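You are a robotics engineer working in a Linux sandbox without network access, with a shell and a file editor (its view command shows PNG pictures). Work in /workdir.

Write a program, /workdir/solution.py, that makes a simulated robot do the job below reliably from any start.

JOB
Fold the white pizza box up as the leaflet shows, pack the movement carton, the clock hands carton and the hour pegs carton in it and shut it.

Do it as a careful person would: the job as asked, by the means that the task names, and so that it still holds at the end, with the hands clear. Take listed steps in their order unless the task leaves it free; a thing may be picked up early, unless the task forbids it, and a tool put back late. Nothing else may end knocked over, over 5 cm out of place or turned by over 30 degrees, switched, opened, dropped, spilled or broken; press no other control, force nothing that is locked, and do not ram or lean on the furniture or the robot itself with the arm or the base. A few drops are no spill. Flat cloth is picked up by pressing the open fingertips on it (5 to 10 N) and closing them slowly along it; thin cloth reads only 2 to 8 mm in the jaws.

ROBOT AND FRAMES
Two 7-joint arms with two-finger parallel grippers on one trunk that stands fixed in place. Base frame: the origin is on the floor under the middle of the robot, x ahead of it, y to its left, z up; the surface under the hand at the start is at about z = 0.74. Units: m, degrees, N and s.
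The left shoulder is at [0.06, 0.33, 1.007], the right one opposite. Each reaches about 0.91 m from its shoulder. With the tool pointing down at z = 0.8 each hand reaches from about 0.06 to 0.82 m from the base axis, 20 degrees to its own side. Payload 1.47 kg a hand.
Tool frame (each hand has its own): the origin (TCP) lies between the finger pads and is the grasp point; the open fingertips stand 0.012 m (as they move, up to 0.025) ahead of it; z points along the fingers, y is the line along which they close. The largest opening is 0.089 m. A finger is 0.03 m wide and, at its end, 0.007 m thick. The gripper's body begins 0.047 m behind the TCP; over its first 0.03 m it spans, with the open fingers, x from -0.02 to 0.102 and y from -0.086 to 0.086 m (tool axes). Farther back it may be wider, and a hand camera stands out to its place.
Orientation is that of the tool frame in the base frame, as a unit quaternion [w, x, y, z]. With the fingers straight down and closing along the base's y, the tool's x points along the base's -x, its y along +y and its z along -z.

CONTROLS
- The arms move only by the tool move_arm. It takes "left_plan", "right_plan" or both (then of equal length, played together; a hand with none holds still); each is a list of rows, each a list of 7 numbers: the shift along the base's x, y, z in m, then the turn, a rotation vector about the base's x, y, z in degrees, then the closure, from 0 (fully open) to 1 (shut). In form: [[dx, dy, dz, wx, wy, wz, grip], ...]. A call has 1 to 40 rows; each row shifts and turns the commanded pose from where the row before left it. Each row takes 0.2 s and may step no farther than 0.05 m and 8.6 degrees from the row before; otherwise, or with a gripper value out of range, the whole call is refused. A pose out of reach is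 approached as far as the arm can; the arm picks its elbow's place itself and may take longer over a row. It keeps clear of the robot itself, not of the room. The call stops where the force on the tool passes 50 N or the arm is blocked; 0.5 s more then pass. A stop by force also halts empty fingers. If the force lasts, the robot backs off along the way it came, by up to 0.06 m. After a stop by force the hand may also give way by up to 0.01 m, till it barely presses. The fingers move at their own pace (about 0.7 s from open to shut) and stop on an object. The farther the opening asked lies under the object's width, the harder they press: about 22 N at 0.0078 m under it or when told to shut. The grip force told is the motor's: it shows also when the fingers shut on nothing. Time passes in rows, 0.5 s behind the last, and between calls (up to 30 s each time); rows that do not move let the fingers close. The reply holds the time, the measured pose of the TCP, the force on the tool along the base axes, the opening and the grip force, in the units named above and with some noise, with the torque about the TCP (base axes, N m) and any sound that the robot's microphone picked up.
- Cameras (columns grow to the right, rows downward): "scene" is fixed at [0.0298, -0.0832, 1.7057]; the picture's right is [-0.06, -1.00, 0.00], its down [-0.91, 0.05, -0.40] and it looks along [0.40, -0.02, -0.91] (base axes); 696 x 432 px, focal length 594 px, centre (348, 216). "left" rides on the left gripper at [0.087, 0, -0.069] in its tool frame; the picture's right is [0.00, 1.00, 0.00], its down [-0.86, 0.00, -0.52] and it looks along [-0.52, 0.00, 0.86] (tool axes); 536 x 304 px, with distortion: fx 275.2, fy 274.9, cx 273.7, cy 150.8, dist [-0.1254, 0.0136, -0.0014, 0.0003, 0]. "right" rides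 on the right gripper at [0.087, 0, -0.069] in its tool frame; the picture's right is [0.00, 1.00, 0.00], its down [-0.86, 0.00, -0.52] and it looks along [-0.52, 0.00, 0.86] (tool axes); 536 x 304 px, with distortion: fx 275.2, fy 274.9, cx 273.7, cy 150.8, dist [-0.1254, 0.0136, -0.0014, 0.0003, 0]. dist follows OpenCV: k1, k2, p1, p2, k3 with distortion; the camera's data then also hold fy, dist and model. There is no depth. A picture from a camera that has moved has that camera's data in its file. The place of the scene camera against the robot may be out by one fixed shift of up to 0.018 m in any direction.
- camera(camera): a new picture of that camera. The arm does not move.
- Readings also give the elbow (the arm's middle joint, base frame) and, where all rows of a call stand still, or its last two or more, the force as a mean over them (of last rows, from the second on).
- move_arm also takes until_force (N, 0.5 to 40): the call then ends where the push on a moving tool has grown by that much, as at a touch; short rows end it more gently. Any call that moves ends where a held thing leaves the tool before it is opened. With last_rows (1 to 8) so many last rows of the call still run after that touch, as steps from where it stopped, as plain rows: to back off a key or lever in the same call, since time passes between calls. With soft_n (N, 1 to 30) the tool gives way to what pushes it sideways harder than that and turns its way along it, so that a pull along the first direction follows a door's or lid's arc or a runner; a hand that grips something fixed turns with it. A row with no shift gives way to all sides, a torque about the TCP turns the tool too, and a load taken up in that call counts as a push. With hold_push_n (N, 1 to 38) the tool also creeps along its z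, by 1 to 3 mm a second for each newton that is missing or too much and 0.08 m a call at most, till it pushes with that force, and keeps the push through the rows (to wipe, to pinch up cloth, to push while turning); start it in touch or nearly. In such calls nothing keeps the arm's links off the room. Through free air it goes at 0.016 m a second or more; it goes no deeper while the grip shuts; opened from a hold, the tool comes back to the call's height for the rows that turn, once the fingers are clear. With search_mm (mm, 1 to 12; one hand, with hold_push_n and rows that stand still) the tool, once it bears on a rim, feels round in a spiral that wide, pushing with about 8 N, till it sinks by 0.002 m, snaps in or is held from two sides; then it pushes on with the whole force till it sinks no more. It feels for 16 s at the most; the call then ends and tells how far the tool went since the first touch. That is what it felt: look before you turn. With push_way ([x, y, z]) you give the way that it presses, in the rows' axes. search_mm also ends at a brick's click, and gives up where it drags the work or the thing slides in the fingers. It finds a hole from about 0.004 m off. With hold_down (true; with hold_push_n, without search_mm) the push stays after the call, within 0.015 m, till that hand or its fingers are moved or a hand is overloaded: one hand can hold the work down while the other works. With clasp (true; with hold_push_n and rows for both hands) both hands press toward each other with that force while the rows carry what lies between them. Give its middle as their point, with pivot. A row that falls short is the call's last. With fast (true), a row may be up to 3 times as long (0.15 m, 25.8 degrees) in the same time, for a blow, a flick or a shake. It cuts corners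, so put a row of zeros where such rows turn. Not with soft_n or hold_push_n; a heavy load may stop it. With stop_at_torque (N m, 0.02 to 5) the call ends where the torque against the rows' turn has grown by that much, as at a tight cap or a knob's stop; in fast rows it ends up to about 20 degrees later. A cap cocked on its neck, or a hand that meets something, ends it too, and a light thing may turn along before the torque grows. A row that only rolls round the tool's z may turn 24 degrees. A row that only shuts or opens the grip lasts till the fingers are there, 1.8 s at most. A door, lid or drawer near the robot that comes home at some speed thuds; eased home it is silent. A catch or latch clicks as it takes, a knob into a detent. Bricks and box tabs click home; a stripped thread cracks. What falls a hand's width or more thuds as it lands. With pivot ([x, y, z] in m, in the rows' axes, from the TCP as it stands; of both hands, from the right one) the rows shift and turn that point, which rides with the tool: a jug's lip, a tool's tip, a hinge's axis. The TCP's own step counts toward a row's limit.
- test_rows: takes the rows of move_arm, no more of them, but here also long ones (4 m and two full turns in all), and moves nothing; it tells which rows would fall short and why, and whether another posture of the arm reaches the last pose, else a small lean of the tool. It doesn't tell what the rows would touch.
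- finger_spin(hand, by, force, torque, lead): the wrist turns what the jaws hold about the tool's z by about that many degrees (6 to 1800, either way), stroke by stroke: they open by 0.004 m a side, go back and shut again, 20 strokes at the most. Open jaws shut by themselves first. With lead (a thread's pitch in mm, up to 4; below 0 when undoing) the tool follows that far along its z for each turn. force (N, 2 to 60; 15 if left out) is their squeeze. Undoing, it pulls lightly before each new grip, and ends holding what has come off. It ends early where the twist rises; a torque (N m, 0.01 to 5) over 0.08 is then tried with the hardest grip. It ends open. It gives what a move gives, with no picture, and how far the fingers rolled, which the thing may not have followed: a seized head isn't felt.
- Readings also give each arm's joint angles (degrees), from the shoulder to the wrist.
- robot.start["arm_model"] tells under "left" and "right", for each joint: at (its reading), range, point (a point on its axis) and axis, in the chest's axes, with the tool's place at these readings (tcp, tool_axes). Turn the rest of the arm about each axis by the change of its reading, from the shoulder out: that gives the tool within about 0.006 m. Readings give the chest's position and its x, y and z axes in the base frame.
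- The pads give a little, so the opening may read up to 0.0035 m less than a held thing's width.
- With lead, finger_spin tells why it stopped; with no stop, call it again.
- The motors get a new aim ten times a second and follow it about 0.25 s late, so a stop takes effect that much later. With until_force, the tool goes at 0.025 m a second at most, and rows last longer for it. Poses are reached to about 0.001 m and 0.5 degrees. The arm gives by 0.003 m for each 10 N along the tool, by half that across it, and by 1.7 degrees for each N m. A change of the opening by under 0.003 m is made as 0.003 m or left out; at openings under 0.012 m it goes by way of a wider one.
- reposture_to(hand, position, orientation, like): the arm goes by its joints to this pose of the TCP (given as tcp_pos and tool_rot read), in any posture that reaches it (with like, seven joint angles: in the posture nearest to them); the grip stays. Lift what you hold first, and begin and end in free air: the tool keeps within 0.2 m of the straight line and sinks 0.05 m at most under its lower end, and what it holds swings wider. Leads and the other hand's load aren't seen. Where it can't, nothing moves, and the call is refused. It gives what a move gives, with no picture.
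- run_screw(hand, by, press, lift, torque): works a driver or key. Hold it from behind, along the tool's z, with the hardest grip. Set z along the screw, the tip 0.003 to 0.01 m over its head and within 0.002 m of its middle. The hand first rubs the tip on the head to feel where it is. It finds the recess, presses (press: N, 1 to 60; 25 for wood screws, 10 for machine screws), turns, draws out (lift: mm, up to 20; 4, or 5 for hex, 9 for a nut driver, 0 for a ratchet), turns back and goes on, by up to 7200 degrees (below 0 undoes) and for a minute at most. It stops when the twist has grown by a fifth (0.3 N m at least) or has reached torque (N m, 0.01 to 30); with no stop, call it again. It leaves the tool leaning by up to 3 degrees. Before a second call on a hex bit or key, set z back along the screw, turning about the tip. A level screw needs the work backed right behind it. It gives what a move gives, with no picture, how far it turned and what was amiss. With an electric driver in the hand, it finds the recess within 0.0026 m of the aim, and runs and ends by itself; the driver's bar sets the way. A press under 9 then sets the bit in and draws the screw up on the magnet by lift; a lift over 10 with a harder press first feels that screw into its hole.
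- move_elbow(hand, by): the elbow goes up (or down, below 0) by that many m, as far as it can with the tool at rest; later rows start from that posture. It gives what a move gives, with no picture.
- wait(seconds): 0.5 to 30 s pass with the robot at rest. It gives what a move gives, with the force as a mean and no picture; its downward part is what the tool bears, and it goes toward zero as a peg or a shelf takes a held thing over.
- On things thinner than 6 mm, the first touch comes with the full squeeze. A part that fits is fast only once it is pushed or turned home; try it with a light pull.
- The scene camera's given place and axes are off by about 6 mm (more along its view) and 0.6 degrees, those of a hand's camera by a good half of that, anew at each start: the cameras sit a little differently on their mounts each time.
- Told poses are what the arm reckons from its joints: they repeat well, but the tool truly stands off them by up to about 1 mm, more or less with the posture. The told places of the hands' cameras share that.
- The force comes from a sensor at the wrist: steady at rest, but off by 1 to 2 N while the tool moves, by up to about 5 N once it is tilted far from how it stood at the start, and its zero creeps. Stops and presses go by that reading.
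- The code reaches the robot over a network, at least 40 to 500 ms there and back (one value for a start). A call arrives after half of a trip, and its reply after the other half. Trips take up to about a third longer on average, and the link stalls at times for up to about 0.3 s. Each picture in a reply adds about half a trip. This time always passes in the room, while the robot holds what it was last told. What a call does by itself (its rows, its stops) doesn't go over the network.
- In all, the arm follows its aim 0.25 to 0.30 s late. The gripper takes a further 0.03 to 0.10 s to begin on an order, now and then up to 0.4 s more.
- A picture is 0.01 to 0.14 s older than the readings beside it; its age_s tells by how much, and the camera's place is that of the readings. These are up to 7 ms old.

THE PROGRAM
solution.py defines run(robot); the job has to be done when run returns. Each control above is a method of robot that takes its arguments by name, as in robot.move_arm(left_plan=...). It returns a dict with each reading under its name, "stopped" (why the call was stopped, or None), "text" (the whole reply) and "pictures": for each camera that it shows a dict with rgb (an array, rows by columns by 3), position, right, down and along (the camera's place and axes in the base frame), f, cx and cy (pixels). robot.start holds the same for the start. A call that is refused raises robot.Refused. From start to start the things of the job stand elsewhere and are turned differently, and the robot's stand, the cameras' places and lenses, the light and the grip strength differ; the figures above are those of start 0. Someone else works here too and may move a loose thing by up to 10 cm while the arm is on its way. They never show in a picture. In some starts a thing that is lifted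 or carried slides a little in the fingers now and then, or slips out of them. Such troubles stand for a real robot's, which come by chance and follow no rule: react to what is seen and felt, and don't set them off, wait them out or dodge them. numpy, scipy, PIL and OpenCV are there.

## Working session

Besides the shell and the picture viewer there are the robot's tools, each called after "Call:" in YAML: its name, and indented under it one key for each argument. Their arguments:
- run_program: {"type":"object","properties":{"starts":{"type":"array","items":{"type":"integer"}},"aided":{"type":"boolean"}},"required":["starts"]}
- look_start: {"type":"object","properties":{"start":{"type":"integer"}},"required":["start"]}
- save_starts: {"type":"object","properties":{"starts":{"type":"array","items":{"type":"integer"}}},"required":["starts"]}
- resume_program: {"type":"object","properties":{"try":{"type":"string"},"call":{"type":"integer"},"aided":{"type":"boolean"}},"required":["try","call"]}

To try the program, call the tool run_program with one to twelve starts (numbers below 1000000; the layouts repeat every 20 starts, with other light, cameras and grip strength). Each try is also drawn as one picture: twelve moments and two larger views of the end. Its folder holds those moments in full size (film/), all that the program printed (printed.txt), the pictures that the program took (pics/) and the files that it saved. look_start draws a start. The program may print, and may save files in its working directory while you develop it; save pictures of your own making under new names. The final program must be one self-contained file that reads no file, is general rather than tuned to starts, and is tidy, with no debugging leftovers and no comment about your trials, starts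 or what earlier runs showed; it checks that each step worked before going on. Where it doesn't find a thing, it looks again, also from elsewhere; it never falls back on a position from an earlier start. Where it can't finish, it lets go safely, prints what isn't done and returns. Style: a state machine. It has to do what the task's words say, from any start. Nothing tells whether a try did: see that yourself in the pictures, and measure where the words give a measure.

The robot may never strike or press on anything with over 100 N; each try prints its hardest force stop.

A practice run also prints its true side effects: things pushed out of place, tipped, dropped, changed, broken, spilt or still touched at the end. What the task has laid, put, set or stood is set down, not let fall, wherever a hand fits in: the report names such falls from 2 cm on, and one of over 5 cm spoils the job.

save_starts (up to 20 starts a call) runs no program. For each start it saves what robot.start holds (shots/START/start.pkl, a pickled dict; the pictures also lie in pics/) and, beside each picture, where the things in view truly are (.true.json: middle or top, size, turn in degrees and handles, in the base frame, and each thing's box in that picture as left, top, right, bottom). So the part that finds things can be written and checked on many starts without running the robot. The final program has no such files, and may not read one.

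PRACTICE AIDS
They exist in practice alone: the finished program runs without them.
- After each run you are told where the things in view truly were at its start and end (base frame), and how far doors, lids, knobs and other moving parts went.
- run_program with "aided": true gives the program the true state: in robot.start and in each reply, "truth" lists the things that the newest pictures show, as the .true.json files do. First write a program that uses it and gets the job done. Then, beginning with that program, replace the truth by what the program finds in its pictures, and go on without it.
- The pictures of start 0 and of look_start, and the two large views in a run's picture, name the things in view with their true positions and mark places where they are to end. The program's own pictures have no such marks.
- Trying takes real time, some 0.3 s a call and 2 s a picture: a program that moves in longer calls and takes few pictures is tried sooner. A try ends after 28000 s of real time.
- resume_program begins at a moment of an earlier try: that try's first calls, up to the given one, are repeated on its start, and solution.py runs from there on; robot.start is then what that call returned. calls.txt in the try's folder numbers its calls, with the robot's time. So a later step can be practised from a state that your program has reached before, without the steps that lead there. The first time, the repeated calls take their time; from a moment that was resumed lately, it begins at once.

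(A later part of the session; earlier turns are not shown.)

```bash
cd /workdir; cat src/d_vision.py
```

```text
# ---------------------------------------------------------------- pictures

WOOD = vec(1, 0.81, 0.62)


class View:
    """One picture of a hand camera. All pictures of that camera share its mount: its error
    against the hand (a shift and a turn in camera axes), then the arm's error in x and y."""

    def __init__(self, picture, mount, balls, around=None):
        self.rgb = picture["rgb"].astype(np.float32)
        self.mount = mount
        self.position = vec(*picture["position"]) * 1000 - TABLE
        self.axes = np.array([picture[key] for key in ("right", "down", "along")])
        self.focal = vec(picture["f"], picture.get("fy", picture["f"]))
        self.centre = vec(picture["cx"], picture["cy"])
        self.dist = vec(*picture.get("dist", [0] * 5))
        self.clear = self.clear_of(balls, around)
        self.table_edge = around.edge if around else 0
        self.red = self.rgb[..., 0].copy()
        self.rgb /= self.colour_cast()
        self.pale = self.rgb[..., 2] - np.float32(WOOD[2]) * self.red

    def colour_cast(self):
        """The colour of white in this picture, judged by the wood, which is its brownest part."""
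        lit = self.rgb[(self.red > 50) & (self.clear > 0)][::7]
        shares = lit[:, 1:] / lit[:, :1]
        brown = shares[(shares[:, 1] < 0.76) & (shares[:, 0] > 0.65) & (shares[:, 0] < 0.92)]
        wood = np.median(brown, 0) if len(brown) > 300 else WOOD[1:]
        return np.float32([1, *(wood / WOOD[1:])])

    def clear_of(self, balls, around):
        """1 where neither the robot nor the leaflet stands in the picture."""
        height, width = self.rgb.shape[:2]
        pixels = np.mgrid[1.5:width:4, 1.5:height:4].T
        rays = unit(self.rays(pixels.reshape(-1, 2)))
        offsets, radii = balls[:, :3] - self.position, balls[:, 3]
        ahead = rays @ offsets.T
        outside = np.linalg.norm(offsets, axis=1) > radii + 5
        hidden = ((dot(offsets, offsets) - ahead ** 2 < radii ** 2) & (ahead > 0) & outside).any(1)
        if around:
            hidden |= around.leaflet_hit(self.position, rays)
        small = cv2.erode((~hidden).reshape(pixels.shape[:2]).astype(np.float32), np.ones((3, 3)))
        clear = cv2.resize(small, (width, height), interpolation=cv2.INTER_NEAREST)
        clear[:4] = clear[-4:] = clear[:, :4] = clear[:, -4:] = 0
        return clear

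    @property
    def eye(self):
        return self.position + self.mount[:3] @ self.axes + vec(*self.mount[6:], 0)

    def has_table_behind(self, points):
        sight = points - self.eye
        x, y, _ = (self.eye + sight * self.eye[2] / np.maximum(-sight[:, 2:], 1e-3)).T
        return (x > self.table_edge) & (x < 1000) & (abs(y) < 700)

    def rays(self, pixels):
        flat = cv2.undistortPoints(((pixels - self.centre) / self.focal)[:, None], np.eye(3), self.dist)
        return np.column_stack([flat[:, 0], np.ones(len(pixels))]) @ turn_by(self.mount[3:6]) @ self.axes

    def project(self, points):
        """Pixels of world points; those far outside the view come out far outside the picture."""
        seen = (points - self.eye) @ (turn_by(self.mount[3:6]) @ self.axes).T
        depth = np.maximum(seen[..., 2], 1e-3)
        x, y = np.clip(seen[..., 0] / depth, -1.8, 1.8), np.clip(seen[..., 1] / depth, -1.8, 1.8)
        k1, k2, p1, p2, k3 = self.dist
        r2 = x * x + y * y
        gain = np.where(r2 < 3, 1 + k1 * r2 + k2 * r2 ** 2 + k3 * r2 ** 3, 2)
        return self.centre + self.focal * np.stack(
            [x * gain + 2 * p1 * x * y + p2 * (r2 + 2 * x * x),
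             y * gain + p1 * (r2 + 2 * y * y) + 2 * p2 * x * y], -1)


def sample(image, pixels):
    """Values of an image at a table of pixels; 0 outside."""
    if not pixels.size:
        return np.zeros(pixels.shape[:-1] + image.shape[2:])
    return cv2.remap(image, pixels.astype(np.float32), None, cv2.INTER_LINEAR)


# ---------------------------------------------------------------- fitting the box to pictures

Edges = namedtuple("Edges", "panels flat pixels normals")


def expected_edges(view, box):
    """Points of the box's outline where this view should show white card next to brown: cut
    edges, and creases against the table. Normals point from the white to the brown."""
    axes = box.frames()[0][SAMPLE_PANEL]
    face, out = axes[:, :, 2], np.einsum("nij,nj->ni", axes, SAMPLE_OUT)
    sight = box.points() - view.eye
    pixel = np.linalg.norm(sight, axis=1) / view.focal[0]
    sight = unit(sight)
    across = unit(np.cross(sight, np.cross(face, out)))
    cut_shows = SAMPLE_CUT & (dot(out, sight) < 0) & (abs(dot(face, across)) * 2 * HALF_CARD > 1.5 * pixel)
    toward_eye = -np.sign(dot(face, sight))
    rows = np.concatenate([np.arange(len(face)), np.flatnonzero(cut_shows)])
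    sides = np.concatenate([toward_eye, -toward_eye[cut_shows]])
    panels, cut_shows, across, pixel = SAMPLE_PANEL[rows], cut_shows[rows], across[rows], pixel[rows, None]
    flat = SAMPLE_POINT[rows] + Z * HALF_CARD * sides[:, None]
    points = box.points(panels, flat)
    brown = across * np.sign(np.where(cut_shows, -sides * dot(face[rows], across),
                                      dot(out[rows], across)))[:, None]
    pixels = view.project(points)
    keep = (sample(view.clear, pixels[None])[0] > 0.99) & (cut_shows | view.has_table_behind(points))
    panels, flat, points, pixels, brown, pixel, cut_shows = (
        a[keep] for a in (panels, flat, points, pixels, brown, pixel, cut_shows))
    blocked = box.hits(view.eye, points, grow=2)
    blocked[np.arange(len(panels)), panels] = np.inf
    keep = ((blocked.min(1) > -1) & np.isfinite(box.hits(view.eye, points - brown * 4 * pixel).min(1))
            & (cut_shows | np.isinf(box.hits(view.eye, points + brown * 4 * pixel).min(1))))
    tangents = view.project(points + np.cross(brown, unit(points - view.eye))) - pixels
    normals = unit(tangents[:, ::-1] * (1, -1))
    normals *= np.sign(dot(normals, view.project(points + brown) - pixels))[:, None]
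    return Edges(panels[keep], flat[keep], pixels[keep], normals[keep])


def match_edges(view, edges, reach):
    """How many pixels along its normal each expected edge is seen, and whether it is seen."""
    steps = np.arange(-reach - 3, reach + 3.25, 0.5)
    lines = edges.pixels[:, None] + steps[:, None] * edges.normals[:, None]
    aside = (edges.normals[:, ::-1] * (1.5, -1.5))[:, None]
    pale = sum(sample(view.pale, lines + k * aside) for k in (-1, 0, 1)) / 3
    white = sum(pale[:, k:len(steps) - 10 + k] for k in range(4)) / 4
    brown = sum(pale[:, 10 - k:len(steps) - k] for k in range(4)) / 4
    steps, rows = steps[5:-5], np.arange(len(lines))
    drop = (white - brown) * (sample(view.clear, lines[:, 5:-5]) > 0.99)
    best = (drop * np.exp(-0.5 * (steps / (reach + 1)) ** 2))[:, 1:-1].argmax(1) + 1
    before, peak, after = (drop[rows, best + k] for k in (-1, 0, 1))
    finer = np.clip((after - before) / np.maximum(2 * (2 * peak - before - after), 1e-3), -1, 1)
    red = sample(view.red, lines)[rows, best]
    seen = (peak > 3 + 0.08 * red) & (peak > 0.35 * white[rows, best]) & (peak >= 0.97 * np.maximum(before, after))
    return steps[best] + 0.5 * finer, seen


def edge_tally(views, box, reach=1.5):
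    """Per panel, how many edge points the views should show and how many they do."""
    expected, found = np.zeros((2, len(NAMES)))
    for view in views:
        edges = expected_edges(view, box)
        np.add.at(expected, edges.panels, 1)
        np.add.at(found, edges.panels, match_edges(view, edges, reach)[1])
    return expected, found


def fit_box(views, box, doubts, reaches=(12, 7, 4, 2.5, 2.5), drift=30, mounts=()):
    """The box that fits the views best, and how unsure its place and angles remain. doubts says
    by how many degrees creases may differ from the belief, drift by how many mm the place may.
    Given mounts are fitted too."""
    names = list(doubts)
    known = 3 + len(names)
    prior = np.concatenate([box.place, [box.angles[name] for name in names], np.zeros(8 * len(mounts))])
    sigma = np.concatenate([[drift, drift, drift / 3], list(doubts.values()), [4, 4, 6, 0.4, 0.4, 0.4, 2, 2] * len(mounts)])
    values = np.concatenate([prior[:known], *mounts])

    def guess(values):
        for mount, part in zip(mounts, values[known:].reshape(-1, 8)):
            mount[:] = part
        return box.but(zip(names, values[3:known]), values[:3])

    def misses(values):
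        trial = guess(values)
        return np.concatenate([dot(view.project(trial.points(edges.panels, edges.flat)) - edges.pixels,
                                   edges.normals) - offsets for view, edges, offsets in matches])

    for reach in reaches:
        matches = []
        for view in views:
            edges = expected_edges(view, guess(values))
            offsets, seen = match_edges(view, edges, reach)
            matches.append((view, Edges(*(a[seen] for a in edges)), offsets[seen]))
        miss = misses(values)
        slopes = np.column_stack([(misses(values + 0.01 * e) - miss) / 0.01 for e in np.eye(len(values))])
        step = np.zeros(len(values))
        for scale in (reach, reach / 2, reach / 4, reach / 4):
            weights = 0.2 / (1 + ((miss + slopes @ step) / max(scale, 0.7)) ** 2) ** 2
            stiffness = (slopes.T * weights) @ slopes + np.diag(sigma ** -2.0)
            step = np.linalg.solve(stiffness, (prior - values) / sigma ** 2 - (slopes.T * weights) @ miss)
        values = values + step
    spread = np.sqrt(np.diag(np.linalg.inv(stiffness)))
    return guess(values), dict(zip(["x", "y", "yaw", *names], spread))


def agreement(views, box):
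    """Grows with every expected edge that the views show and falls with every one they lack."""
    expected, found = edge_tally(views, box, 2.5)
    return found.sum() - 0.4 * expected.sum()


def share_seen(views, box, reach=2.5):
    expected, found = edge_tally(views, box, reach)
    return found.sum() / max(expected.sum(), 30)


def read_box(views, box, guesses):
    """The box as the views show it, near where it was and with its creases as they were or as
    in one of the guesses, and its lead over the guesses that differ much from it. None if the
    views do not show it there."""
    if not guesses and box.angles["front wall"] < 75:
        guesses = [{side: box.angles[side] + by} for side in ("near side", "far side") if box.angles[side]
                   for by in (-10, -5, 5, 10)]
    doubts = ({name: 3 for name, angle in box.angles.items() if angle}
              | {name: 8 for guess in guesses for name in guess})
    best, score = None, -np.inf
    for drift, reaches, need in ((1.6, (5, 3), 0), (30, (10, 6, 3), 5), (30, (28, 18, 10, 6, 3), 5)):
        placed = fit_box(views, box, {}, reaches, drift)[0]
        start = placed if need else box
        likely = sorted((placed.but(guess) for guess in [{}, *guesses]), key=lambda guess: -agreement(views, guess))
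        for guess in likely[:3]:
            fit = fit_box(views, start.but(guess.angles), doubts, (5, 3, 2.5), 2 if need else drift)[0]
            if agreement(views, fit) - need > score:
                best, score = fit, agreement(views, fit) - need
        if share_seen(views, best) > 0.85:
            break
    if share_seen(views, best, 4) < ramp(np.linalg.norm((best.place - box.place)[:2]), (5, 10), (0.55, 0.75)):
        return None, 0
    rivals = [agreement(views, rival) for rival in map(best.but, guesses) if rival.differs_from(best)]
    return best, agreement(views, best) - max(rivals, default=-np.inf)
```

```bash
cd /workdir; cat src/e_scene.py
```

```text
# ---------------------------------------------------------------- the table and what is on it

CELL = 4.0
MAP_CORNER = vec(60, -900)
MAP_POINTS = np.dstack([*np.mgrid[60:1000:CELL, -900:700:CELL], np.zeros((235, 400))])
LEAFLET_HALF, LEAFLET_HEIGHT, LEAFLET_DEPTH, LEAFLET_LEAN = 210, 265, 195, 27
CLUTTER_HEIGHT = 36


def cells(points):
    """Map pixels (column, row) of world points."""
    return ((points[..., :2] - MAP_CORNER) / CELL)[..., ::-1]


def table_map(views):
    """Seen from above: 1 where something lies, -1 where any view shows bare wood, else 0."""
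    wood, seen = np.zeros((2, *MAP_POINTS.shape[:2]), bool)
    for view in views:
        pixels = view.project(MAP_POINTS)
        clear, rgb = sample(view.clear, pixels) > 0.99, sample(view.rgb, pixels)
        red, green = rgb[..., 0], rgb[..., 1]
        wood |= clear & (sample(view.pale, pixels) < 0.17 * red) & (green > 0.7 * red) & (red > 25)
        seen |= clear
    return np.where(wood, -1, seen).astype(np.float32)


def near_edge(covered):
    """The x at which the wood begins."""
    wood = (covered[:, abs(MAP_POINTS[0, :, 1]) < 500] < 0).mean(1)
    begins = np.convolve(wood, np.repeat([1, -1], 8), "valid")[:90].argmax() + 7.5
    return MAP_CORNER[0] + CELL * begins


def stencil(outlines, shape, shift=0):
    mask = np.zeros(shape, np.uint8)
    for outline in outlines:
        corners = np.round((cells(outline) + shift) * 16).astype(np.int32)
        cv2.fillConvexPoly(mask, cv2.convexHull(corners), 1, shift=4)
    return mask


def best_place(covered, outlines, yaws, unknown=()):
    """Score (up to 2) and place at which outlines fit the map best: covered inside, bare
    around. Nothing counts within the unknown outlines."""
    half = int(max(np.linalg.norm(outline[:, :2], axis=1).max() for outline in outlines) / CELL) + 6
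    padded, shape = np.pad(covered, half), (2 * half + 1,) * 2
    shift = half - cells(np.zeros(3))
    best = (-np.inf, None)
    for yaw in yaws:
        inside, left_out = (stencil([to_world((0, 0, yaw), outline) for outline in group], shape, shift)
                            for group in (outlines, unknown))
        around = cv2.dilate(inside, np.ones((9, 9))) & ~inside & ~left_out
        pattern = (inside / inside.sum() - around / around.sum()).astype(np.float32)
        _, score, _, (column, row) = cv2.minMaxLoc(cv2.matchTemplate(padded, pattern, cv2.TM_CCORR))
        if score > best[0]:
            best = (score, vec(*MAP_POINTS[row, column, :2], wrap(yaw)))
    return best


def rectangle(x0, x1, half):
    return np.array([(x0, -half, 0), (x1, -half, 0), (x1, half, 0), (x0, half, 0)], float)


def find_box(views, box):
    """The box, folded as believed, wherever it lies now; None if it is not in the views."""
    covered = table_map(views)
    covered[MAP_POINTS[..., 0] < near_edge(covered)] = 0
    score, place = best_place(covered, box.but(place=(0, 0, 0)).outlines(), range(0, 360, 3))
    return box.but(place=place) if score > 1.1 else None


class Surroundings:
    """What hands and box have to keep clear of: table edge, leaflet and low things."""

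    def __init__(self, views, box):
        covered = table_map(views)
        self.edge = near_edge(covered)
        own = cv2.dilate(stencil(box.outlines(), covered.shape), np.ones((5, 5))) > 0
        covered[own | (MAP_POINTS[..., 0] < self.edge + 8)] = -1
        score, self.leaflet = best_place(covered, [rectangle(0, 40, LEAFLET_HALF)], np.arange(-30, 31, 1.5),
                                         unknown=[rectangle(20, 80, LEAFLET_HALF + 40)])
        if score < 1.3:
            raise Trouble("the leaflet is not in view")
        clutter = cv2.morphologyEx((covered > 0).astype(np.uint8), cv2.MORPH_OPEN, np.ones((3, 3)))
        clutter = cv2.morphologyEx(clutter, cv2.MORPH_CLOSE, np.ones((13, 13)))
        self.free = CELL * (cv2.distanceTransform(1 - clutter, cv2.DIST_L2, 5) - 0.5)

    def leaflet_hit(self, eye, rays):
        start, ways = to_local(self.leaflet, eye), rays @ turn(Z, self.leaflet[2])
        face = vec(-cos(LEAFLET_LEAN), 0, sin(LEAFLET_LEAN))
        far = -(start @ face) / (ways @ face - 1e-9)
        _, aside, height = (start + far[:, None] * ways).T
        return (far > 0) & (abs(aside) < LEAFLET_HALF) & (height > 0) & (height < LEAFLET_HEIGHT)

    def room(self, points):
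        """How far points are from the leaflet and from the low things."""
        depth, aside, height = np.moveaxis(to_local(self.leaflet, points), -1, 0)
        face = height * sin(LEAFLET_LEAN) - depth * cos(LEAFLET_LEAN)
        beyond = np.stack([face, abs(aside) - LEAFLET_HALF, height - LEAFLET_HEIGHT, depth - LEAFLET_DEPTH])
        leaflet = np.linalg.norm(beyond.clip(0), axis=0) + np.minimum(beyond.max(0), 0)
        column, row = np.moveaxis(np.round(cells(points)).astype(int), -1, 0)
        free = self.free[row.clip(0, self.free.shape[0] - 1), column.clip(0, self.free.shape[1] - 1)]
        return leaflet, np.hypot(free.clip(0), (height - CLUTTER_HEIGHT).clip(0))


# ---------------------------------------------------------------- the cartons

Carton = namedtuple("Carton", "name size channel spot")
CARTONS = [Carton("movement carton", vec(58, 58, 22), 2, vec(30, 33, 90)),
           Carton("clock hands carton", vec(105, 32, 16), 0, vec(-57, -4, 90)),
           Carton("hour pegs carton", vec(75, 42, 18), 1, vec(30, -40, 0))]
Sighting = namedtuple("Sighting", "place floor size misfit")
WAYS_ROUND = np.array([heading(angle)[:2] for angle in range(0, 360, 10)])


def carton_corners(size, place, floor):
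    return to_world(place, np.array(list(itertools.product((-0.5, 0.5), (-0.5, 0.5), (0, 1)))) * size) + floor * Z


def carton_outlines(view, carton):
    """Outlines (pixels) of the patches of the carton's colour, and whether they carry a pale label."""
    rgb = cv2.GaussianBlur(view.rgb, (0, 0), 0.7) + 3
    red, green, blue = np.moveaxis(rgb, -1, 0)
    mask = [(red > 1.5 * green) & (red > 1.5 * blue),
            (green > 1.18 * red) & (green > 1.11 * blue),
            (blue > 1.3 * red) & (blue > 1.13 * green)][carton.channel] & (rgb.max(-1) > 22)
    mask = cv2.morphologyEx(mask.astype(np.uint8), cv2.MORPH_CLOSE, np.ones((3, 3)))
    for contour in cv2.findContours(mask, cv2.RETR_EXTERNAL, cv2.CHAIN_APPROX_SIMPLE)[0]:
        hull = cv2.convexHull(contour)
        if cv2.contourArea(hull) > 300:
            inside = cv2.fillConvexPoly(np.zeros_like(mask), hull, 1) > 0
            label = inside & (mask == 0) & (rgb.min(-1) > 0.6 * rgb.max(-1))
            yield hull[:, 0].astype(float), label.sum() > 0.12 * inside.sum()


def fit_carton(view, box, outline, size, floor, doubt):
    """Where a block of that size lies if the outline is its own; doubt is how unsure the height
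    of its floor is. Where the outline may be cut short, the block may be larger."""
    spans, rays = outline @ WAYS_ROUND.T, view.rays(outline)
    seen = view.eye + rays * ((floor + 0.6 * size[2] - view.eye[2]) / np.minimum(rays[:, 2:], -0.1))
    whole = (sample(view.clear, outline[None])[0] > 0.99) & (box.hits(view.eye, seen, grow=4).min(1) > 0)
    reaches, whole = spans.max(0) + 0.5, whole[spans.argmax(0)]
    (x, y), (length, width), yaw = cv2.minAreaRect(seen[:, :2].astype(np.float32))
    if whole.sum() < 8 or not 0.6 < max(length, width) / size[0] < 1.7:
        return Sighting(None, floor, size, np.inf)

    def misses(values):
        corners, blur = view.project(carton_corners(size, values[:3], values[3])), values[4]
        miss = (corners @ WAYS_ROUND.T).max(0) - reaches - blur
        return np.append(np.where(whole | (miss < 0), miss, 0.1 * miss), [(values[3] - floor) / doubt, 5 * (blur - 0.7)])

    fit = least_squares(misses, [x, y, yaw + 90 * (width > length), floor, 0.7], loss="soft_l1", max_nfev=30)
    misfit = np.sqrt(np.mean(fit.fun ** 2)) / max(np.ptp(spans, axis=0).mean() / 90, 1)
    return Sighting(fit.x[:3], fit.x[3], size, misfit + 1 - whole.mean() + abs(fit.x[3] - floor) / 40)


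def find_carton(views, box, carton, floor=8, doubt=5):
    """The best sighting of a carton that lies flat or on its side, or None."""
    sightings = []
    for view in views:
        for outline, labelled in carton_outlines(view, carton):
            for size in [carton.size] + [carton.size[[0, 2, 1]]] * (not labelled):
                sighting = fit_carton(view, box, outline, size, floor, doubt)
                sightings.append(sighting._replace(misfit=sighting.misfit + 1.2 * (not labelled)))
    return min((s for s in sightings if s.misfit < 3 and s.floor > -10), key=lambda s: s.misfit, default=None)
```

```bash
cd /workdir; cat src/f_hand.py src/g_plan.py
```

```text
# ---------------------------------------------------------------- moving a hand

JOINT_STIFFNESS = vec(1500, 1500, 1000, 1000, 1000, 800, 800)
TOOL_GIVE = vec(0.15, 0.15, 0.3)


class Hand:
    """One arm. play() takes poses in world axes; everything else is in the box's axes."""

    def __init__(self, job, name):
        self.job, self.name = job, name
        self.model = job.robot.start["arm_model"][name]
        self.chest = vec(*job.robot.start["chest position"]) * 1000 - TABLE
        self.shoulder = self.chest + vec(*self.model["point"][1]) * 1000
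        self.side = np.sign(self.shoulder[1])
        self.mount = np.zeros(8)
        self.opening = min(self.told.opening, FULL_OPENING)
        self.holding = False

    def reading(self, key):
        return np.array(self.job.reply[f"{self.name}_{key}"], float)

    @property
    def told(self):
        axes = Rotation.from_quat(np.roll(self.reading("tool_rot"), -1)).as_matrix()
        return Pose(self.reading("tcp_pos") * 1000 - TABLE, axes, float(self.reading("width")) * 1000)

    @property
    def now(self):
        return self.told.shifted(vec(*self.mount[6:], 0))

    def is_near(self, pose):
        return (np.linalg.norm(pose.tcp - self.now.tcp) < 12 and pose.opening == self.opening
                and np.linalg.norm(turn_of(pose.axes @ self.now.axes.T)) < 4)

    def grips(self, width):
        return abs(self.told.opening - width) < 5 and self.reading("grasp_force") > 4

    def joints(self):
        """A point on each joint's axis and that axis, as the arm stands."""
        axes, origin, points, ways = np.eye(3), self.chest, [], []
        for angle, at, point, axis in zip(self.reading("joint angles"), self.model["at"],
                                          np.array(self.model["point"]) * 1000, unit(np.array(self.model["axis"]))):
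            points.append(axes @ point + origin)
            ways.append(axes @ axis)
            axes = axes @ turn(axis, angle - at)
            origin = points[-1] - axes @ point
        return np.array(points), np.array(ways)

    def balls(self):
        points = self.joints()[0]
        return arm_balls(*self.now, points[5], points[3])

    def roll(self):
        aside = (self.joints()[0][5] - self.now.tcp) @ self.now.axes
        return math.degrees(math.atan2(-aside[1], -aside[0]))

    def raise_elbow(self):
        """The elbow drifts aside as the arm moves; bring it back up, where plans take it to be."""
        if np.linalg.norm(arm_posture(self.shoulder, *self.now[:2])[1] - self.joints()[0][3]) > 50:
            self.job.call("move_elbow", hand=self.name, by=0.2)

    def bearing(self, point):
        return math.degrees(math.atan2(point[1] - self.shoulder[1], point[0] - self.shoulder[0]))

    def compliance(self):
        """The mm that the tool gives for each N on it, in world axes."""
        points, ways = self.joints()
        levers, axes = np.cross(ways, self.now.tip() - points).T, self.now.axes
        return 1.05 * ((levers / JOINT_STIFFNESS) @ levers.T / 1000 + (axes * TOOL_GIVE) @ axes.T)

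    def world_aim(self):
        """The commanded pose: where the tool would stand if nothing pushed it."""
        force = self.reading("force")
        bend = self.compliance() @ force if np.linalg.norm(force) > 1.6 else 0
        return self.now.shifted(-bend).opened(self.opening)

    def play(self, poses, step=40, swing=8, start=None, carrying=False, **options):
        """Move through poses in rows of at most step mm and swing degrees, as steps from start if
        that is given. True if the move ended at a touch that was asked for."""
        last, rows = start or self.world_aim(), []
        for pose in poses:
            shift, rotation = pose.tcp - last.tcp, turn_of(pose.axes @ last.axes.T)
            count = max(1, math.ceil(max(np.linalg.norm(shift) / step, np.linalg.norm(rotation) / swing) - 1e-6))
            grip = np.clip(1 - pose.opening / FULL_OPENING, 0, 1)
            rows += [[*map(float, [*shift / count / 1000, *rotation / count, grip])]] * count
            last = pose
        self.opening, self.holding = last.opening, options.get("hold_down", False)
        while rows:
            reply = self.job.call("move_arm", **{f"{self.name}_plan": rows[:40]}, **options)
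            stopped = reply["stopped"] or ""
            for key in reply:
                if "out of reach" in key:
                    self.job.planner.wariness += 15 * ("other arm" in reply[key])
                    raise Trouble(f"the {self.name} hand fell short in {reply[key]}")
            if "as was asked" in stopped:
                return True
            if stopped and (carrying or "left the tool" not in stopped):
                raise Trouble(stopped)
            rows = rows[int(re.search(r"row (\d+)", stopped).group(1)) if stopped else 40:]
        return False

    @property
    def place(self):
        return self.job.box.place

    @property
    def pose(self):
        return self.now.in_local(self.place)

    @property
    def aim(self):
        return self.world_aim().in_local(self.place)

    @property
    def force(self):
        return self.reading("force") @ turn(Z, self.place[2])

    def give(self, force):
        axes = turn(Z, self.place[2])
        return axes.T @ self.compliance() @ axes @ force

    def move(self, poses, start=None, push=None, **options):
        """Move through poses; with push, the hand also creeps on till it pushes with that force."""
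        if push is not None:
            options.update(hold_push_n=float(np.linalg.norm(push)),
                           push_way=[*map(float, turn(Z, self.place[2]) @ unit(push))])
        return self.play([pose.in_world(self.place) for pose in poses],
                         start=start and start.in_world(self.place), **options)

    def shift(self, by, **options):
        return self.move([self.aim.shifted(by)], **options)

    def lower_to(self, pose):
        """Come down to a pose that should be in free air, ready to stop on anything in the way."""
        for _ in range(2):
            if not self.move([pose], step=10, until_force=6):
                return
        raise Trouble(f"the {self.name} hand met something on its way down")

    def touch_down(self, pose, force=3, step=3):
        """Feel for the surface that the hand should meet at a pose. A moving arm may read a force
        in free air, so a touch well above the pose only counts if it comes again and again."""
        for _ in range(4):
            if not self.move([pose.shifted(-9 * Z)], step=step, until_force=force):
                raise Trouble(f"the {self.name} hand felt nothing under it")
            if self.pose.tcp[2] < pose.tcp[2] + 2:
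                return
        raise Trouble(f"the {self.name} hand met something on its way down")

    def come_down_on(self, pose):
        self.move([withdrawn(pose, 65)])
        self.lower_to(withdrawn(pose, 18))
        self.touch_down(pose, force=4, step=4)

    def hold(self, pose, force):
        """Press the box down with the fingertips and keep pressing."""
        self.come_down_on(pose)
        way = -unit(self.give(Z))
        self.move([self.aim] * 4, push=-force * way[2] * way, hold_down=True)

    def lift_off(self):
        """Take the push off before drawing back, so that nothing is dragged along."""
        pose = self.now.opened(self.opening)
        self.play([pose, pose, pose.shifted(8 * Z), withdrawn(pose.shifted(8 * Z))])

    def retreat(self):
        """Let go of whatever the hand was doing, and take it up out of the way."""
        if self.holding:
            self.lift_off()
        elif self.now.tip()[2] < HOVER - 10:
            pose = self.now.opened(self.opening)
            if self.opening < self.now.opening - 3:
                pose = pose.opened(min(self.now.opening + 12, FULL_OPENING))
                self.play([pose] * 3)
            self.play([raised(pose)], step=15)

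    def view(self):
        picture = self.job.robot.camera(camera=self.name)["pictures"][self.name]
        balls = np.vstack([np.column_stack([hand.balls(), RADII]) for hand in self.job.hands])
        return View(picture, self.mount, balls, self.job.around)


# ---------------------------------------------------------------- choosing hands, places and routes

AMPLE = 24
HOVER = 125
Choice = namedtuple("Choice", "hand poses cost detail")
Plan = namedtuple("Plan", "score margin place work hold")


def raised(pose, height=HOVER):
    return pose.shifted(Z * max(0, height - pose.tip()[2]))


def withdrawn(pose, height=HOVER):
    """A pose drawn back along the fingers till their tips are that high."""
    return pose.shifted(pose.axes[:, 2] / pose.axes[2, 2] * max(0, height - pose.tip()[2]))


def sweep(start, goal, twist):
    """Poses from start to goal that roll about the tool's axis by about that twist."""
    tilt = np.cross(start.axes[:, 2], goal.axes[:, 2])
    angle = math.degrees(math.atan2(np.linalg.norm(tilt), start.axes[:, 2] @ goal.axes[:, 2]))
    rest = (turn(unit(tilt), angle) @ start.axes).T @ goal.axes
    twist += wrap(math.degrees(math.atan2(rest[1, 0], rest[0, 0])) - twist)
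    count = math.ceil(max(np.linalg.norm(goal.tcp - start.tcp) / 45, math.hypot(angle, twist) / 7.9, 1))
    return [Pose(start.tcp + (goal.tcp - start.tcp) * share,
                 turn(unit(tilt), angle * share) @ start.axes @ turn(Z, twist * share), goal.opening)
            for share in np.arange(1, count + 1) / count]


class Planner:
    """Judges poses by their margin: the mm by which they keep clear of limits and obstacles."""

    def __init__(self, job):
        self.job = job
        self.wariness = 0  # further mm that the arms keep between them

    def margins(self, hand, poses, places=np.zeros((1, 3)), passing=False):
        """For poses in box axes, at each place of the box: margins, and the arm's balls."""
        turns = np.array([turn(Z, yaw) for yaw in places[:, 2]])
        tcps, axes, openings = map(np.array, zip(*poses))
        tcps = tcps @ turns.transpose(0, 2, 1) + (places * (1, 1, 0))[:, None]
        axes = turns[:, None] @ axes
        wrist, elbow, _, slack = arm_posture(hand.shoulder, tcps, axes, 180 if passing else 145)
        balls = arm_balls(tcps, axes, np.broadcast_to(openings, slack.shape), wrist, elbow)
        gaps = [np.linalg.norm((balls - other.shoulder)[..., :2], axis=-1) - 65 for other in self.job.hands]
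        gaps = [np.where(np.arange(len(RADII)) < HAND, gap, 1e3) for gap in gaps]
        if self.job.around:
            leaflet, low = self.job.around.room(balls)
            on_table = np.where(balls[..., 2] < 15, balls[..., 0] - self.job.around.edge + 20, 1e3)
            gaps += [leaflet, low + 14, on_table]
        return np.minimum(slack + 20 * passing, (np.minimum.reduce(gaps) - RADII).min(-1)), balls

    def reach(self, hand, poses):
        """The margin of poses in world axes, whatever low things lie on the table."""
        tcps, axes, openings = map(np.array, zip(*poses))
        wrist, elbow, _, slack = arm_posture(hand.shoulder, tcps, axes)
        return min(slack.min(), (self.job.around.room(arm_balls(tcps, axes, openings, wrist, elbow))[0] - RADII).min())

    def clearance(self, hand, pose):
        """The margin of a pose in world axes, with the other hand where it is."""
        margins, balls = self.margins(hand, [pose])
        return min(margins.min(), *(arm_gap(balls, other.balls()).min() for other in self.job.hands if other is not hand))

    def margins_of(self, choices, places):
        return np.column_stack([self.margins(c.hand, c.poses, places)[0].min(1) for c in choices])

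    def best_at(self, place, works, holds):
        """The best way to work, and to hold with the other hand, with the box at this place."""
        best = Plan(-np.inf, -np.inf, place, None, None)
        for worker in self.job.hands:
            options = [hold for hold in holds if hold.hand is not worker]
            if options:
                poses = [pose for hold in options for pose in hold.poses]
                held, held_balls = self.margins(options[0].hand, poses, place[None])
                held, costs = held.reshape(len(options), -1).min(1), vec(*(hold.cost for hold in options))
                held_balls = held_balls.reshape(len(options), -1, len(RADII), 3)
            for work in (work for work in works if work.hand is worker):
                margin, balls = self.margins(worker, work.poses, place[None])
                margin, hold, cost = min(margin.min(), AMPLE), None, work.cost
                if holds:
                    useful = np.flatnonzero(np.minimum(held, margin) - costs - cost > best.score) if options else []
                    if not len(useful):
                        continue
                    gaps = 0.7 * (arm_gap(held_balls[useful], balls).reshape(len(useful), -1).min(1) - self.wariness)
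                    both = np.minimum(np.minimum(held[useful], gaps), margin)
                    k = (both - costs[useful]).argmax()
                    margin, hold, cost = both[k], options[useful[k]], cost + costs[useful[k]]
                if margin - cost > best.score:
                    best = Plan(margin - cost, margin, place, work, hold)
        return best

    def free_places(self):
        """Places to which the box can slide straight without meeting anything or tipping."""
        box, around = self.job.box, self.job.around
        outline = box.but(place=(0, 0, 0)).points()[::3]

        def room(place):
            leaflet, low = around.room(to_world(place, outline))
            return min(leaflet.min(), low.min())

        least = min(room(box.place) - 1, 6)
        places = []
        for place in itertools.product(np.arange(110, 310, 15) + around.edge, range(-380, 60, 20), range(-24, 25, 8)):
            change = place - box.place
            change[2] = wrap(change[2])
            if (to_world(place, -140 * Y)[0] > around.edge + 90 and room(place) > 12
                    and all(room(box.place + share * change) > least for share in (0.1, 0.25, 0.5, 0.75))):
                places.append(place)
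        return np.array(places).reshape(-1, 3)

    def best(self, works, holds):
        """The best plan, with the box where it lies if that is good enough."""
        here = self.job.box.place
        best = self.best_at(here, works, holds)
        places = self.free_places() if best.margin < 8 else []
        if len(places):
            trouble = 6 + np.linalg.norm((places - here) * (1, 1, 3), axis=1) / 40
            bounds = (self.margins_of(works, places).clip(max=AMPLE) - [w.cost for w in works]).max(1) - trouble
            for i in np.argsort(-bounds)[:250]:
                if bounds[i] <= best.score or best.margin > 18:
                    break
                plan = self.best_at(places[i], works, holds)
                if plan.score - trouble[i] > best.score:
                    best = plan._replace(score=plan.score - trouble[i])
        return best

    def route(self, hand, start, roll, goal, other_balls, height=None):
        """Margin and poses of the best way from start to goal, by default high over the box."""
        tallest = max(outline[:, 2].max() for outline in self.job.box.outlines()) if self.job.box else 0
        height = height or max(HOVER - 15, tallest + 40)
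        first, last = raised(start, height), raised(goal, height)
        twist = roll - arm_posture(hand.shoulder, *last[:2])[2]
        routes = [sweep(first, last, twist)]
        for via in (vec(400, last.tcp[1], height + 70), vec(420, hand.side * 300, height + 90)):
            there, turned = (Pose(via, turn(Z, hand.bearing(via) - hand.bearing(end.tcp)) @ end.axes, end.opening)
                             for end in (first, last))
            routes.append(sweep(first, there, 0) + sweep(there, turned, twist) + sweep(turned, last, 0))
        judged = []
        for cost, poses in enumerate(routes):
            poses = [first, *poses, goal]
            margins, balls = self.margins(hand, poses, passing=True)
            margin = min(margins.min(), arm_gap(balls, other_balls).min(), AMPLE)
            judged.append((margin - 5 * cost, poses))
        return max(judged, key=lambda entry: entry[0])

    def routes(self, goals):
        """Moves, one hand at a time, that bring hands to their goals (world axes); a hand that is
        in the way goes aside first."""
        left, right = self.job.hands
        rests = {hand: self.job.rest_pose(hand) for hand in self.job.hands if not hand.holding}
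        best = (-np.inf, [])
        for aside in ([], [left], [right], [left, right], [right, left]):
            if best[0] > 10 or any(hand not in rests for hand in aside):
                continue
            for order in itertools.permutations(goals):
                state = {hand: (hand.world_aim(), hand.roll(), hand.balls()) for hand in self.job.hands}
                score, moves = AMPLE, []
                for hand, goal in [(hand, rests[hand]) for hand in aside] + [(hand, goals[hand]) for hand in order]:
                    margin, poses = self.route(hand, *state[hand][:2], goal, state[right if hand is left else left][2])
                    wrist, elbow, roll, _ = arm_posture(hand.shoulder, *goal[:2])
                    state[hand] = (goal, roll, arm_balls(*goal, wrist, elbow))
                    score = min(score, margin)
                    moves.append((hand, poses))
                if score - 2 * len(aside) > best[0]:
                    best = (score - 2 * len(aside), moves)
        if best[0] < -30:
            raise Trouble("there is no clear way for the hands")
        return best[1]
```

```bash
cd /workdir; cat src/h_folds.py
```

```text
# ---------------------------------------------------------------- folding motions, in box axes
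#
# A flap is taken off the table by the pad of one open finger: the pad's corner presses on the
# cut edge, rolls it up by friction, and the other corner is twisted under it. `side` (1 or -1)
# says at which end of the crease the hand's camera is.

FINGER_HALF, FINGER_THICK = 15, 7
SET_SHARE = 0.64  # the share of a further bend that a crease keeps
Scoop = namedtuple("Scoop", "force down opening lean twist roll back")
FLAP_SCOOP = Scoop(force=9, down=4.5, opening=FULL_OPENING, lean=3.5, twist=5, roll=7, back=3)
STRIP_SCOOP = Scoop(force=7, down=1, opening=62, lean=8, twist=8, roll=11, back=4)


def pad_at(spot, axes, opening, way, corner=0):
    """The end of the pad of the finger that stands toward way, at a spot."""
    return Pose.of_tip(spot, axes, opening, (corner, np.sign(axes[:, 1] @ way) * opening / 2, 0))


def back_at(spot, axes, way, offset=FINGER_THICK):
    """The end of the shut fingers' back that faces way, at a spot."""
    return Pose.of_tip(spot, axes, 0, (0, np.sign(axes[:, 1] @ way) * offset, 0))


def press_at(spot, axes):
    """The shut fingers over a spot, with their lowest edge at its height."""
    return Pose.of_tip(spot, axes, 0).shifted(Z * (abs(axes[2]) @ (FINGER_HALF, FINGER_THICK, 0)))


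class Flap(namedtuple("Flap", "hinge out length side")):
    """A part of the blank that lies on the table beyond a crease, and how the hand meets it."""

    @property
    def crease(self):
        return np.cross(Z, self.out)

    def along(self, angle):
        return self.out * cos(angle) + Z * sin(angle)

    def underside(self, angle, reach):
        return self.hinge + HALF_CARD * (Z + self.along(angle - 90)) + reach * self.along(angle)

    def axes(self, lean, twist=0, roll=0):
        return turn(Z, twist) @ turn(self.out, roll) @ tool_axes(self.side * self.crease, self.out, lean)

    def corner(self, which, opening):
        return self.side * vec(which * FINGER_HALF, opening / 2, 0)

    def contact(self, angle, lean, overlap):
        """Where the fingertips are when they bear on the flap, overlapping it by so much."""
        if angle < 90 - lean:
            return self.underside(angle, self.length) + overlap * self.axes(lean)[:, 2]
        return self.underside(angle, self.length - overlap)

    def ready_pose(self, scoop):
        spot = self.hinge + FINGER_HALF * self.crease + (self.length + 5) * self.out
        return Pose.of_tip(spot, self.axes(scoop.lean, scoop.twist), scoop.opening, self.corner(1, scoop.opening))

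    def under_pose(self, edge, scoop, lean, depth, share):
        """The pad's leading corner under an edge; share is how much of the roll is left."""
        axes = self.axes(lean, -scoop.back * share, scoop.roll * share)
        return Pose.of_tip(edge + depth * axes[:, 2] - FINGER_HALF * self.crease, axes, scoop.opening,
                           self.corner(-1, scoop.opening))

    def arc_pose(self, angle, lean=12):
        overlap = ramp(angle, (36, 90 - lean), (6, 11))
        opening = ramp(angle, (70, 115), (FLAP_SCOOP.opening, 27))
        return pad_at(self.contact(angle, lean, overlap), self.axes(lean), opening, self.out)

    def press_pose(self, angle):
        return back_at(self.contact(angle, 0, 8), self.axes(0), -self.out)

    def pressed_angle(self, hand):
        tip = hand.pose.tip((0, -self.side * FINGER_THICK, 0)) - self.hinge - HALF_CARD * Z
        out, up = tip @ self.out, tip[2]
        return math.degrees(math.atan2(up, out) + math.asin(HALF_CARD / math.hypot(up, out))) % 360


def get_under(hand, flap, scoop, path):
    """Scoop the flap's edge off the table and lead it along the path, pushing on it."""
    ready, push = flap.ready_pose(scoop), -scoop.force * flap.out
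    first, second = flap.corner(1, scoop.opening), flap.corner(-1, scoop.opening)
    hand.move([ready.shifted(62 * Z)])
    hand.lower_to(ready.shifted(5 * Z))
    hand.touch_down(ready, force=2, step=2)
    sunk = hand.aim.shifted(-Z * max(0, hand.give(scoop.down * Z - push)[2]))
    hand.move([sunk] * 6, push=push)
    rolls, twists = np.linspace(0, 1, round(scoop.roll / 1.8) + 1)[1:], np.linspace(0, 1, scoop.back + 1)[1:]
    aim = hand.aim
    hand.move([aim.turned(turn(flap.out, scoop.roll * s), second).shifted(Z * s * scoop.roll / 22)
               for s in rolls], push=push)
    aim = hand.aim
    hand.move([aim.turned(turn(Z, -(scoop.twist + scoop.back) * s), first) for s in twists], push=push)
    hand.move(path, start=path[0], push=push)
    if hand.force @ flap.out < 2 or abs((hand.pose.tcp - path[-1].tcp) @ flap.out) > 9:
        raise Trouble("the edge slipped off the finger")


def lift_flap(hand, flap, scoop, top):
    """Take a flat flap off the table and bend it up to top degrees."""
    first = math.degrees(3.2 / flap.length)
    get_under(hand, flap, scoop, [
        flap.under_pose(flap.underside(angle, flap.length), scoop, ramp(angle, (first, 22), (scoop.lean, 12)),
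                        ramp(angle, (first, 36), (3, 6)), ramp(angle, (first, 30), (1, 0)))
        for angle in np.linspace(first, 36, 11)])
    hand.move([flap.arc_pose(angle).shifted(hand.give(ramp(angle, (36, 125), (6, 4.5)) * flap.along(angle + 90)))
               for angle in np.linspace(36, top, 10)[1:]])
    hand.job.call("wait", seconds=1)
    hand.shift(15 * flap.out + 45 * Z)


def overbend(hand, flap, goal, most):
    """Bend a raised flap on to goal degrees, with at most so much force, and let it spring back."""
    hand.move([raised(flap.press_pose(15), 75)])
    hand.lower_to(flap.press_pose(15))
    hand.move([flap.press_pose(angle) for angle in np.linspace(15, min(135, goal), 9)[1:]])
    for _ in range(7):
        angle = flap.pressed_angle(hand)
        if angle > goal - 1.5 or hand.force[2] > most:
            break
        hand.shift(flap.press_pose(min(goal + 1, angle + 9)).tcp - hand.pose.tcp, step=3)
    inward = flap.along(flap.pressed_angle(hand) + 90)
    if hand.force @ inward < -7:
        hand.move([hand.pose.shifted(hand.give(7 * inward)).opened(0)])
    hand.job.call("wait", seconds=4)
    reached = flap.pressed_angle(hand)
    hand.move([flap.press_pose(angle) for angle in np.linspace(reached, min(reached, 85), 6)[1:]])
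    hand.shift(45 * Z)
    return reached


class Ear(namedtuple("Ear", "across end camera")):
    """An ear of a standing side: across points to that side, end to the ear."""

    def pose(self, angle):
        """The shut fingers behind the ear. At first they lean away from the side, so as not to push
        it over; then they rise, to carry the ear over the floor's slots."""
        along = self.end * cos(angle) - self.across * sin(angle)
        inward = -self.across * cos(angle) - self.end * sin(angle)
        axes = tool_axes(self.camera, self.across, ramp(angle, (45, 90), (12, 0)))
        depth = FINGER_HALF * abs(inward @ axes[:, 0]) + FINGER_THICK * abs(inward @ axes[:, 1]) + HALF_CARD
        spot = 96.5 * self.across + 88 * self.end + 36 * along - depth * inward
        return press_at(spot + Z * ramp(angle, (50, 115), (6, 23)), axes)


def turn_ear_in(hand, ear, start, top):
    hand.move([withdrawn(ear.pose(start), 62)])
    hand.lower_to(ear.pose(start))
    if hand.move([ear.pose(angle) for angle in np.linspace(start, top, 16)[1:]], until_force=12):
        raise Trouble("the ear is caught")
    hand.job.call("wait", seconds=3)
    hand.move([ear.pose(angle) for angle in np.linspace(top, 70, 5)[1:]] + [raised(ear.pose(70), 75)])


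class Strip(Flap):
    """The front wall, its top and the inner wall. `wall` is the front wall's angle, `knee` the
    sum of the two folds at its top."""

    def inner_wall(self, wall, top, knee, reach):
        return (self.hinge + HALF_CARD * (Z + self.along(wall + knee - 90)) + 49 * self.along(wall)
                + 7.1 * self.along(wall + top) + reach * self.along(wall + knee))

    def end(self, wall, knee, back=0):
        return self.inner_wall(wall, knee - min(knee / 2, 12), knee, 45 - back)

    def knee_pose(self, wall, knee, lean, overlap):
        axes = self.axes(lean)
        spot = self.end(wall, knee) + overlap * axes[:, 2] if wall + knee < 90 - lean else self.end(wall, knee, overlap)
        return pad_at(spot, axes, STRIP_SCOOP.opening, Y)

    def curl_pose(self, wall, knee, reach=36):
        top, lean = min(knee - 10, 90), ramp(knee, (110, 170), (0, -12))
        spot = (self.inner_wall(wall, top, knee, reach) if wall + knee > 90
                else self.inner_wall(wall, top, knee, 45) - 9 * Z)
        return back_at(spot, self.axes(lean), -Y, ramp(wall + knee + lean, (176, 184), (7, -7)))

    def wall_pose(self, wall, opening):
        overlap = ramp(wall, (50, 89), (8, 5))
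        return pad_at(self._replace(length=49).contact(wall, 15, overlap), self.axes(15), opening, Y)

    def jaw_pose(self, knee, lean, most_top=82):
        """One pad behind the upright front wall, the other on the inner wall."""
        axes = self.axes(lean)
        spot, across = self.inner_wall(90, min(0.65 * knee, most_top), knee, 36), self.side * axes[:, 1]
        opening = (93.3 - spot[1]) / across[1] if lean >= 0 else (vec(0, 93.3, 50) - spot) @ across
        return pad_at(spot, axes, opening, -Y)


def crease_strip(hand, strip, scoop):
    """Take the flat strip off the table so that the folds at the wall's top give first."""
    get_under(hand, strip, scoop, [
        strip.under_pose(strip.end(11 - 10 * s, 14 - 8 * s), scoop, 5 + 3 * s, 6 - 1.5 * s, s)
        for s in np.linspace(1, 0, 7)])
    stations = np.array([(11, 14, 5, 6), (16, 25, 2, 6), (20, 37, 0, 6), (23, 50, -3, 7),
                         (32, 65, -3, 10), (55, 55, 0, 12), (88, 48, 0, 12)], float)
    hand.move([strip.knee_pose(*between) for a, b in zip(stations, stations[1:])
               for between in np.linspace(a, b, 4)[1:]])
    hand.job.call("wait", seconds=1.5)
    hand.move([strip.knee_pose(wall, knee, 0, 12) for wall, knee in ((75, 40), (60, 30), (45, 22))])
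    hand.shift(vec(0, 20, 40))


def curl_strip(hand, strip):
    """Push the front wall up against the ears and curl the inner wall over them. Pressing close
    to the wall first makes its top fold rather than the weaker crease beyond."""
    def over(y, height):
        return Pose.of_tip((0, y, height), strip.axes(0), 0)

    hand.move([over(175, 130), over(175, 65)])
    hand.move([strip.curl_pose(wall, ramp(wall, (40, 80), (25, 42)), ramp(wall, (55, 89), (36, 22)))
               for wall in np.linspace(42, 89, 8)])
    hand.move([over(76, height) for height in np.linspace(70, 48, 12)])
    hand.job.call("wait", seconds=2)
    hand.move([over(*spot) for spot in ((76, 53), (69, 53), (62, 52), (54, 49), (46, 46))])
    hand.move([strip.curl_pose(89, knee) for knee in np.linspace(105, 174, 15)])
    hand.job.call("wait", seconds=3)
    hand.shift(vec(0, -18, 4))
    hand.shift(90 * Z)


def roll_strip(hand, strip):
    """Stand the curled strip up and squeeze the inner wall down past the floor."""
    hand.move([strip.wall_pose(38, 67).shifted(70 * Z), strip.wall_pose(38, 67)])
    hand.move([strip.wall_pose(wall, 67) for wall in np.linspace(46, 89, 8)]
              + [strip.wall_pose(89, opening) for opening in (59, 52, 46, 46)])
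    hand.move([strip.jaw_pose(knee, ramp(knee, (90, 125, 155), (15, 5, -12))) for knee in np.linspace(90, 155, 17)[1:]])
    hand.move([strip.jaw_pose(165, -12, 72)] * 3)
    pinch = strip.jaw_pose(180, -12, 72).opened(0)
    hand.move([pinch] * 3)
    hand.job.call("wait", seconds=1.5)
    hand.move([pinch.shifted(-6 * Z)] * 2)
    hand.move([pinch.shifted(-3 * Z).opened(max(36, hand.now.opening + 16))] * 2)
    hand.shift(vec(0, -5, 80))


def lock_strip(hand, strip, spots):
    """Pinch the doubled wall at its foot and press it home at some spots along it. Gives how
    thick it was and how high it stands at most."""
    def astride(height, opening):
        return Pose.of_tip((0, 88.5, height), strip.axes(-4), opening)

    hand.move([astride(70, 31)])
    hand.lower_to(astride(9, 31))
    hand.move([astride(9, 0)] * 4)
    thickness, heights = hand.now.opening, []
    hand.move([astride(9, 31)] * 2)
    hand.shift(70 * Z)
    for x in spots:
        hand.move([Pose.of_tip((x, 85, height), strip.axes(0), 0) for height in (80, 80, 80, 64)])
        hand.touch_down(Pose.of_tip((x, 85, 55), strip.axes(0), 0))
        hand.move([hand.aim] * 10, push=-28 * Z)
        heights.append(hand.pose.tip()[2])
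        hand.shift(45 * Z)
    return thickness, max(heights)


# The lid. `back` is the back wall's angle, `lid` and `flap` those of the next two creases, and
# `lift` the lid's angle to the table while both back creases give.

LID_LENGTH = 174.8
FRONT_VIEW = Pose.of_tip((0, 190, 180), tool_axes(X, Y, 20), 50)


def lid_way(angle):
    return vec(0, -cos(angle), sin(angle))


def lid_point(back, lid, reach, outside=HALF_CARD):
    return (vec(0, -91.6, HALF_CARD) + 49.1 * lid_way(back) + reach * lid_way(back + lid)
            + outside * lid_way(back + lid - 90))


def flap_point(back, lid, flap, reach):
    angle = back + lid + flap
    return lid_point(back, lid, 173.3, 0) + reach * lid_way(angle) + HALF_CARD * lid_way(angle - 90)


def back_and_lid(lift):
    lid = max(min(0.43 * lift, 14), lift - 90)
    return lift - lid, lid


def hook_pose(camera, lift, flap, lean=None):
    """The outer pad under the half raised flap."""
    lean = ramp(lift, (0, 35), (32, 5)) if lean is None else lean
    return pad_at(flap_point(*back_and_lid(lift), flap + 5, 22), tool_axes(camera, -Y, lean), 60, -Y)


def shove_pose(back, lid, lean, overlap):
    """The shut fingers' narrow side behind the lid's free edge."""
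    axes = tool_axes(-Y, -Y, lean)
    spot = (lid_point(back, lid, LID_LENGTH) + overlap * axes[:, 2] if back + lid < 90 - lean
            else lid_point(back, lid, LID_LENGTH - overlap))
    return Pose.of_tip(spot, axes, 0, (-FINGER_HALF, 0, 0))


def raise_pose(lift):
    return shove_pose(*back_and_lid(lift), ramp(lift, (40, 90), (42, 30)), ramp(lift, (20, 70, 127), (16, 20, 25)))


def lower_pose(lid):
    return shove_pose(90, lid, 32, LID_LENGTH - 90 / sin(lid))


def stop_pose(y, z):
    """Open fingers as a stop behind the back wall."""
    return Pose.of_tip((0, y, z), tool_axes(-Y, -Y, 12), 80, (-FINGER_HALF, 0, 0))


def tuck_pose(camera, lid, flap, opening=56):
    """One pad on the flap, the other finger on the lid."""
    spot = flap_point(90, lid, flap, 24)
    spans = spot - np.array([lid_point(90, lid, reach) for reach in np.linspace(60, 170, 221)])
    span = spans[abs(np.linalg.norm(spans, axis=1) - opening).argmin()]
    lean = min(-12, math.degrees(math.atan2(span[2], span[1])))
    return pad_at(spot, tool_axes(camera, -Y, lean), opening, Y)


def catch_pose(camera, flap):
    return pad_at(flap_point(90, 68, flap, 24), tool_axes(camera, -Y, -15), 50, Y)


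def hook_lid(hand, camera, flap):
    """Lift the flat lid by its flap till the back creases give, and let it down again."""
    under = hook_pose(camera, 0, flap)
    hand.move([under.shifted(vec(0, -18, 70))])
    hand.lower_to(under.shifted(-18 * Y))
    hand.move([under], step=6)
    hand.move([hook_pose(camera, lift, flap) for lift in np.linspace(0, 100, 22)[1:]])
    hand.job.call("wait", seconds=3)
    hand.move([hook_pose(camera, lift, flap, 5) for lift in np.linspace(100, 40, 8)[1:]])
    hand.shift(60 * Z)
    hand.shift(-130 * Y)
```

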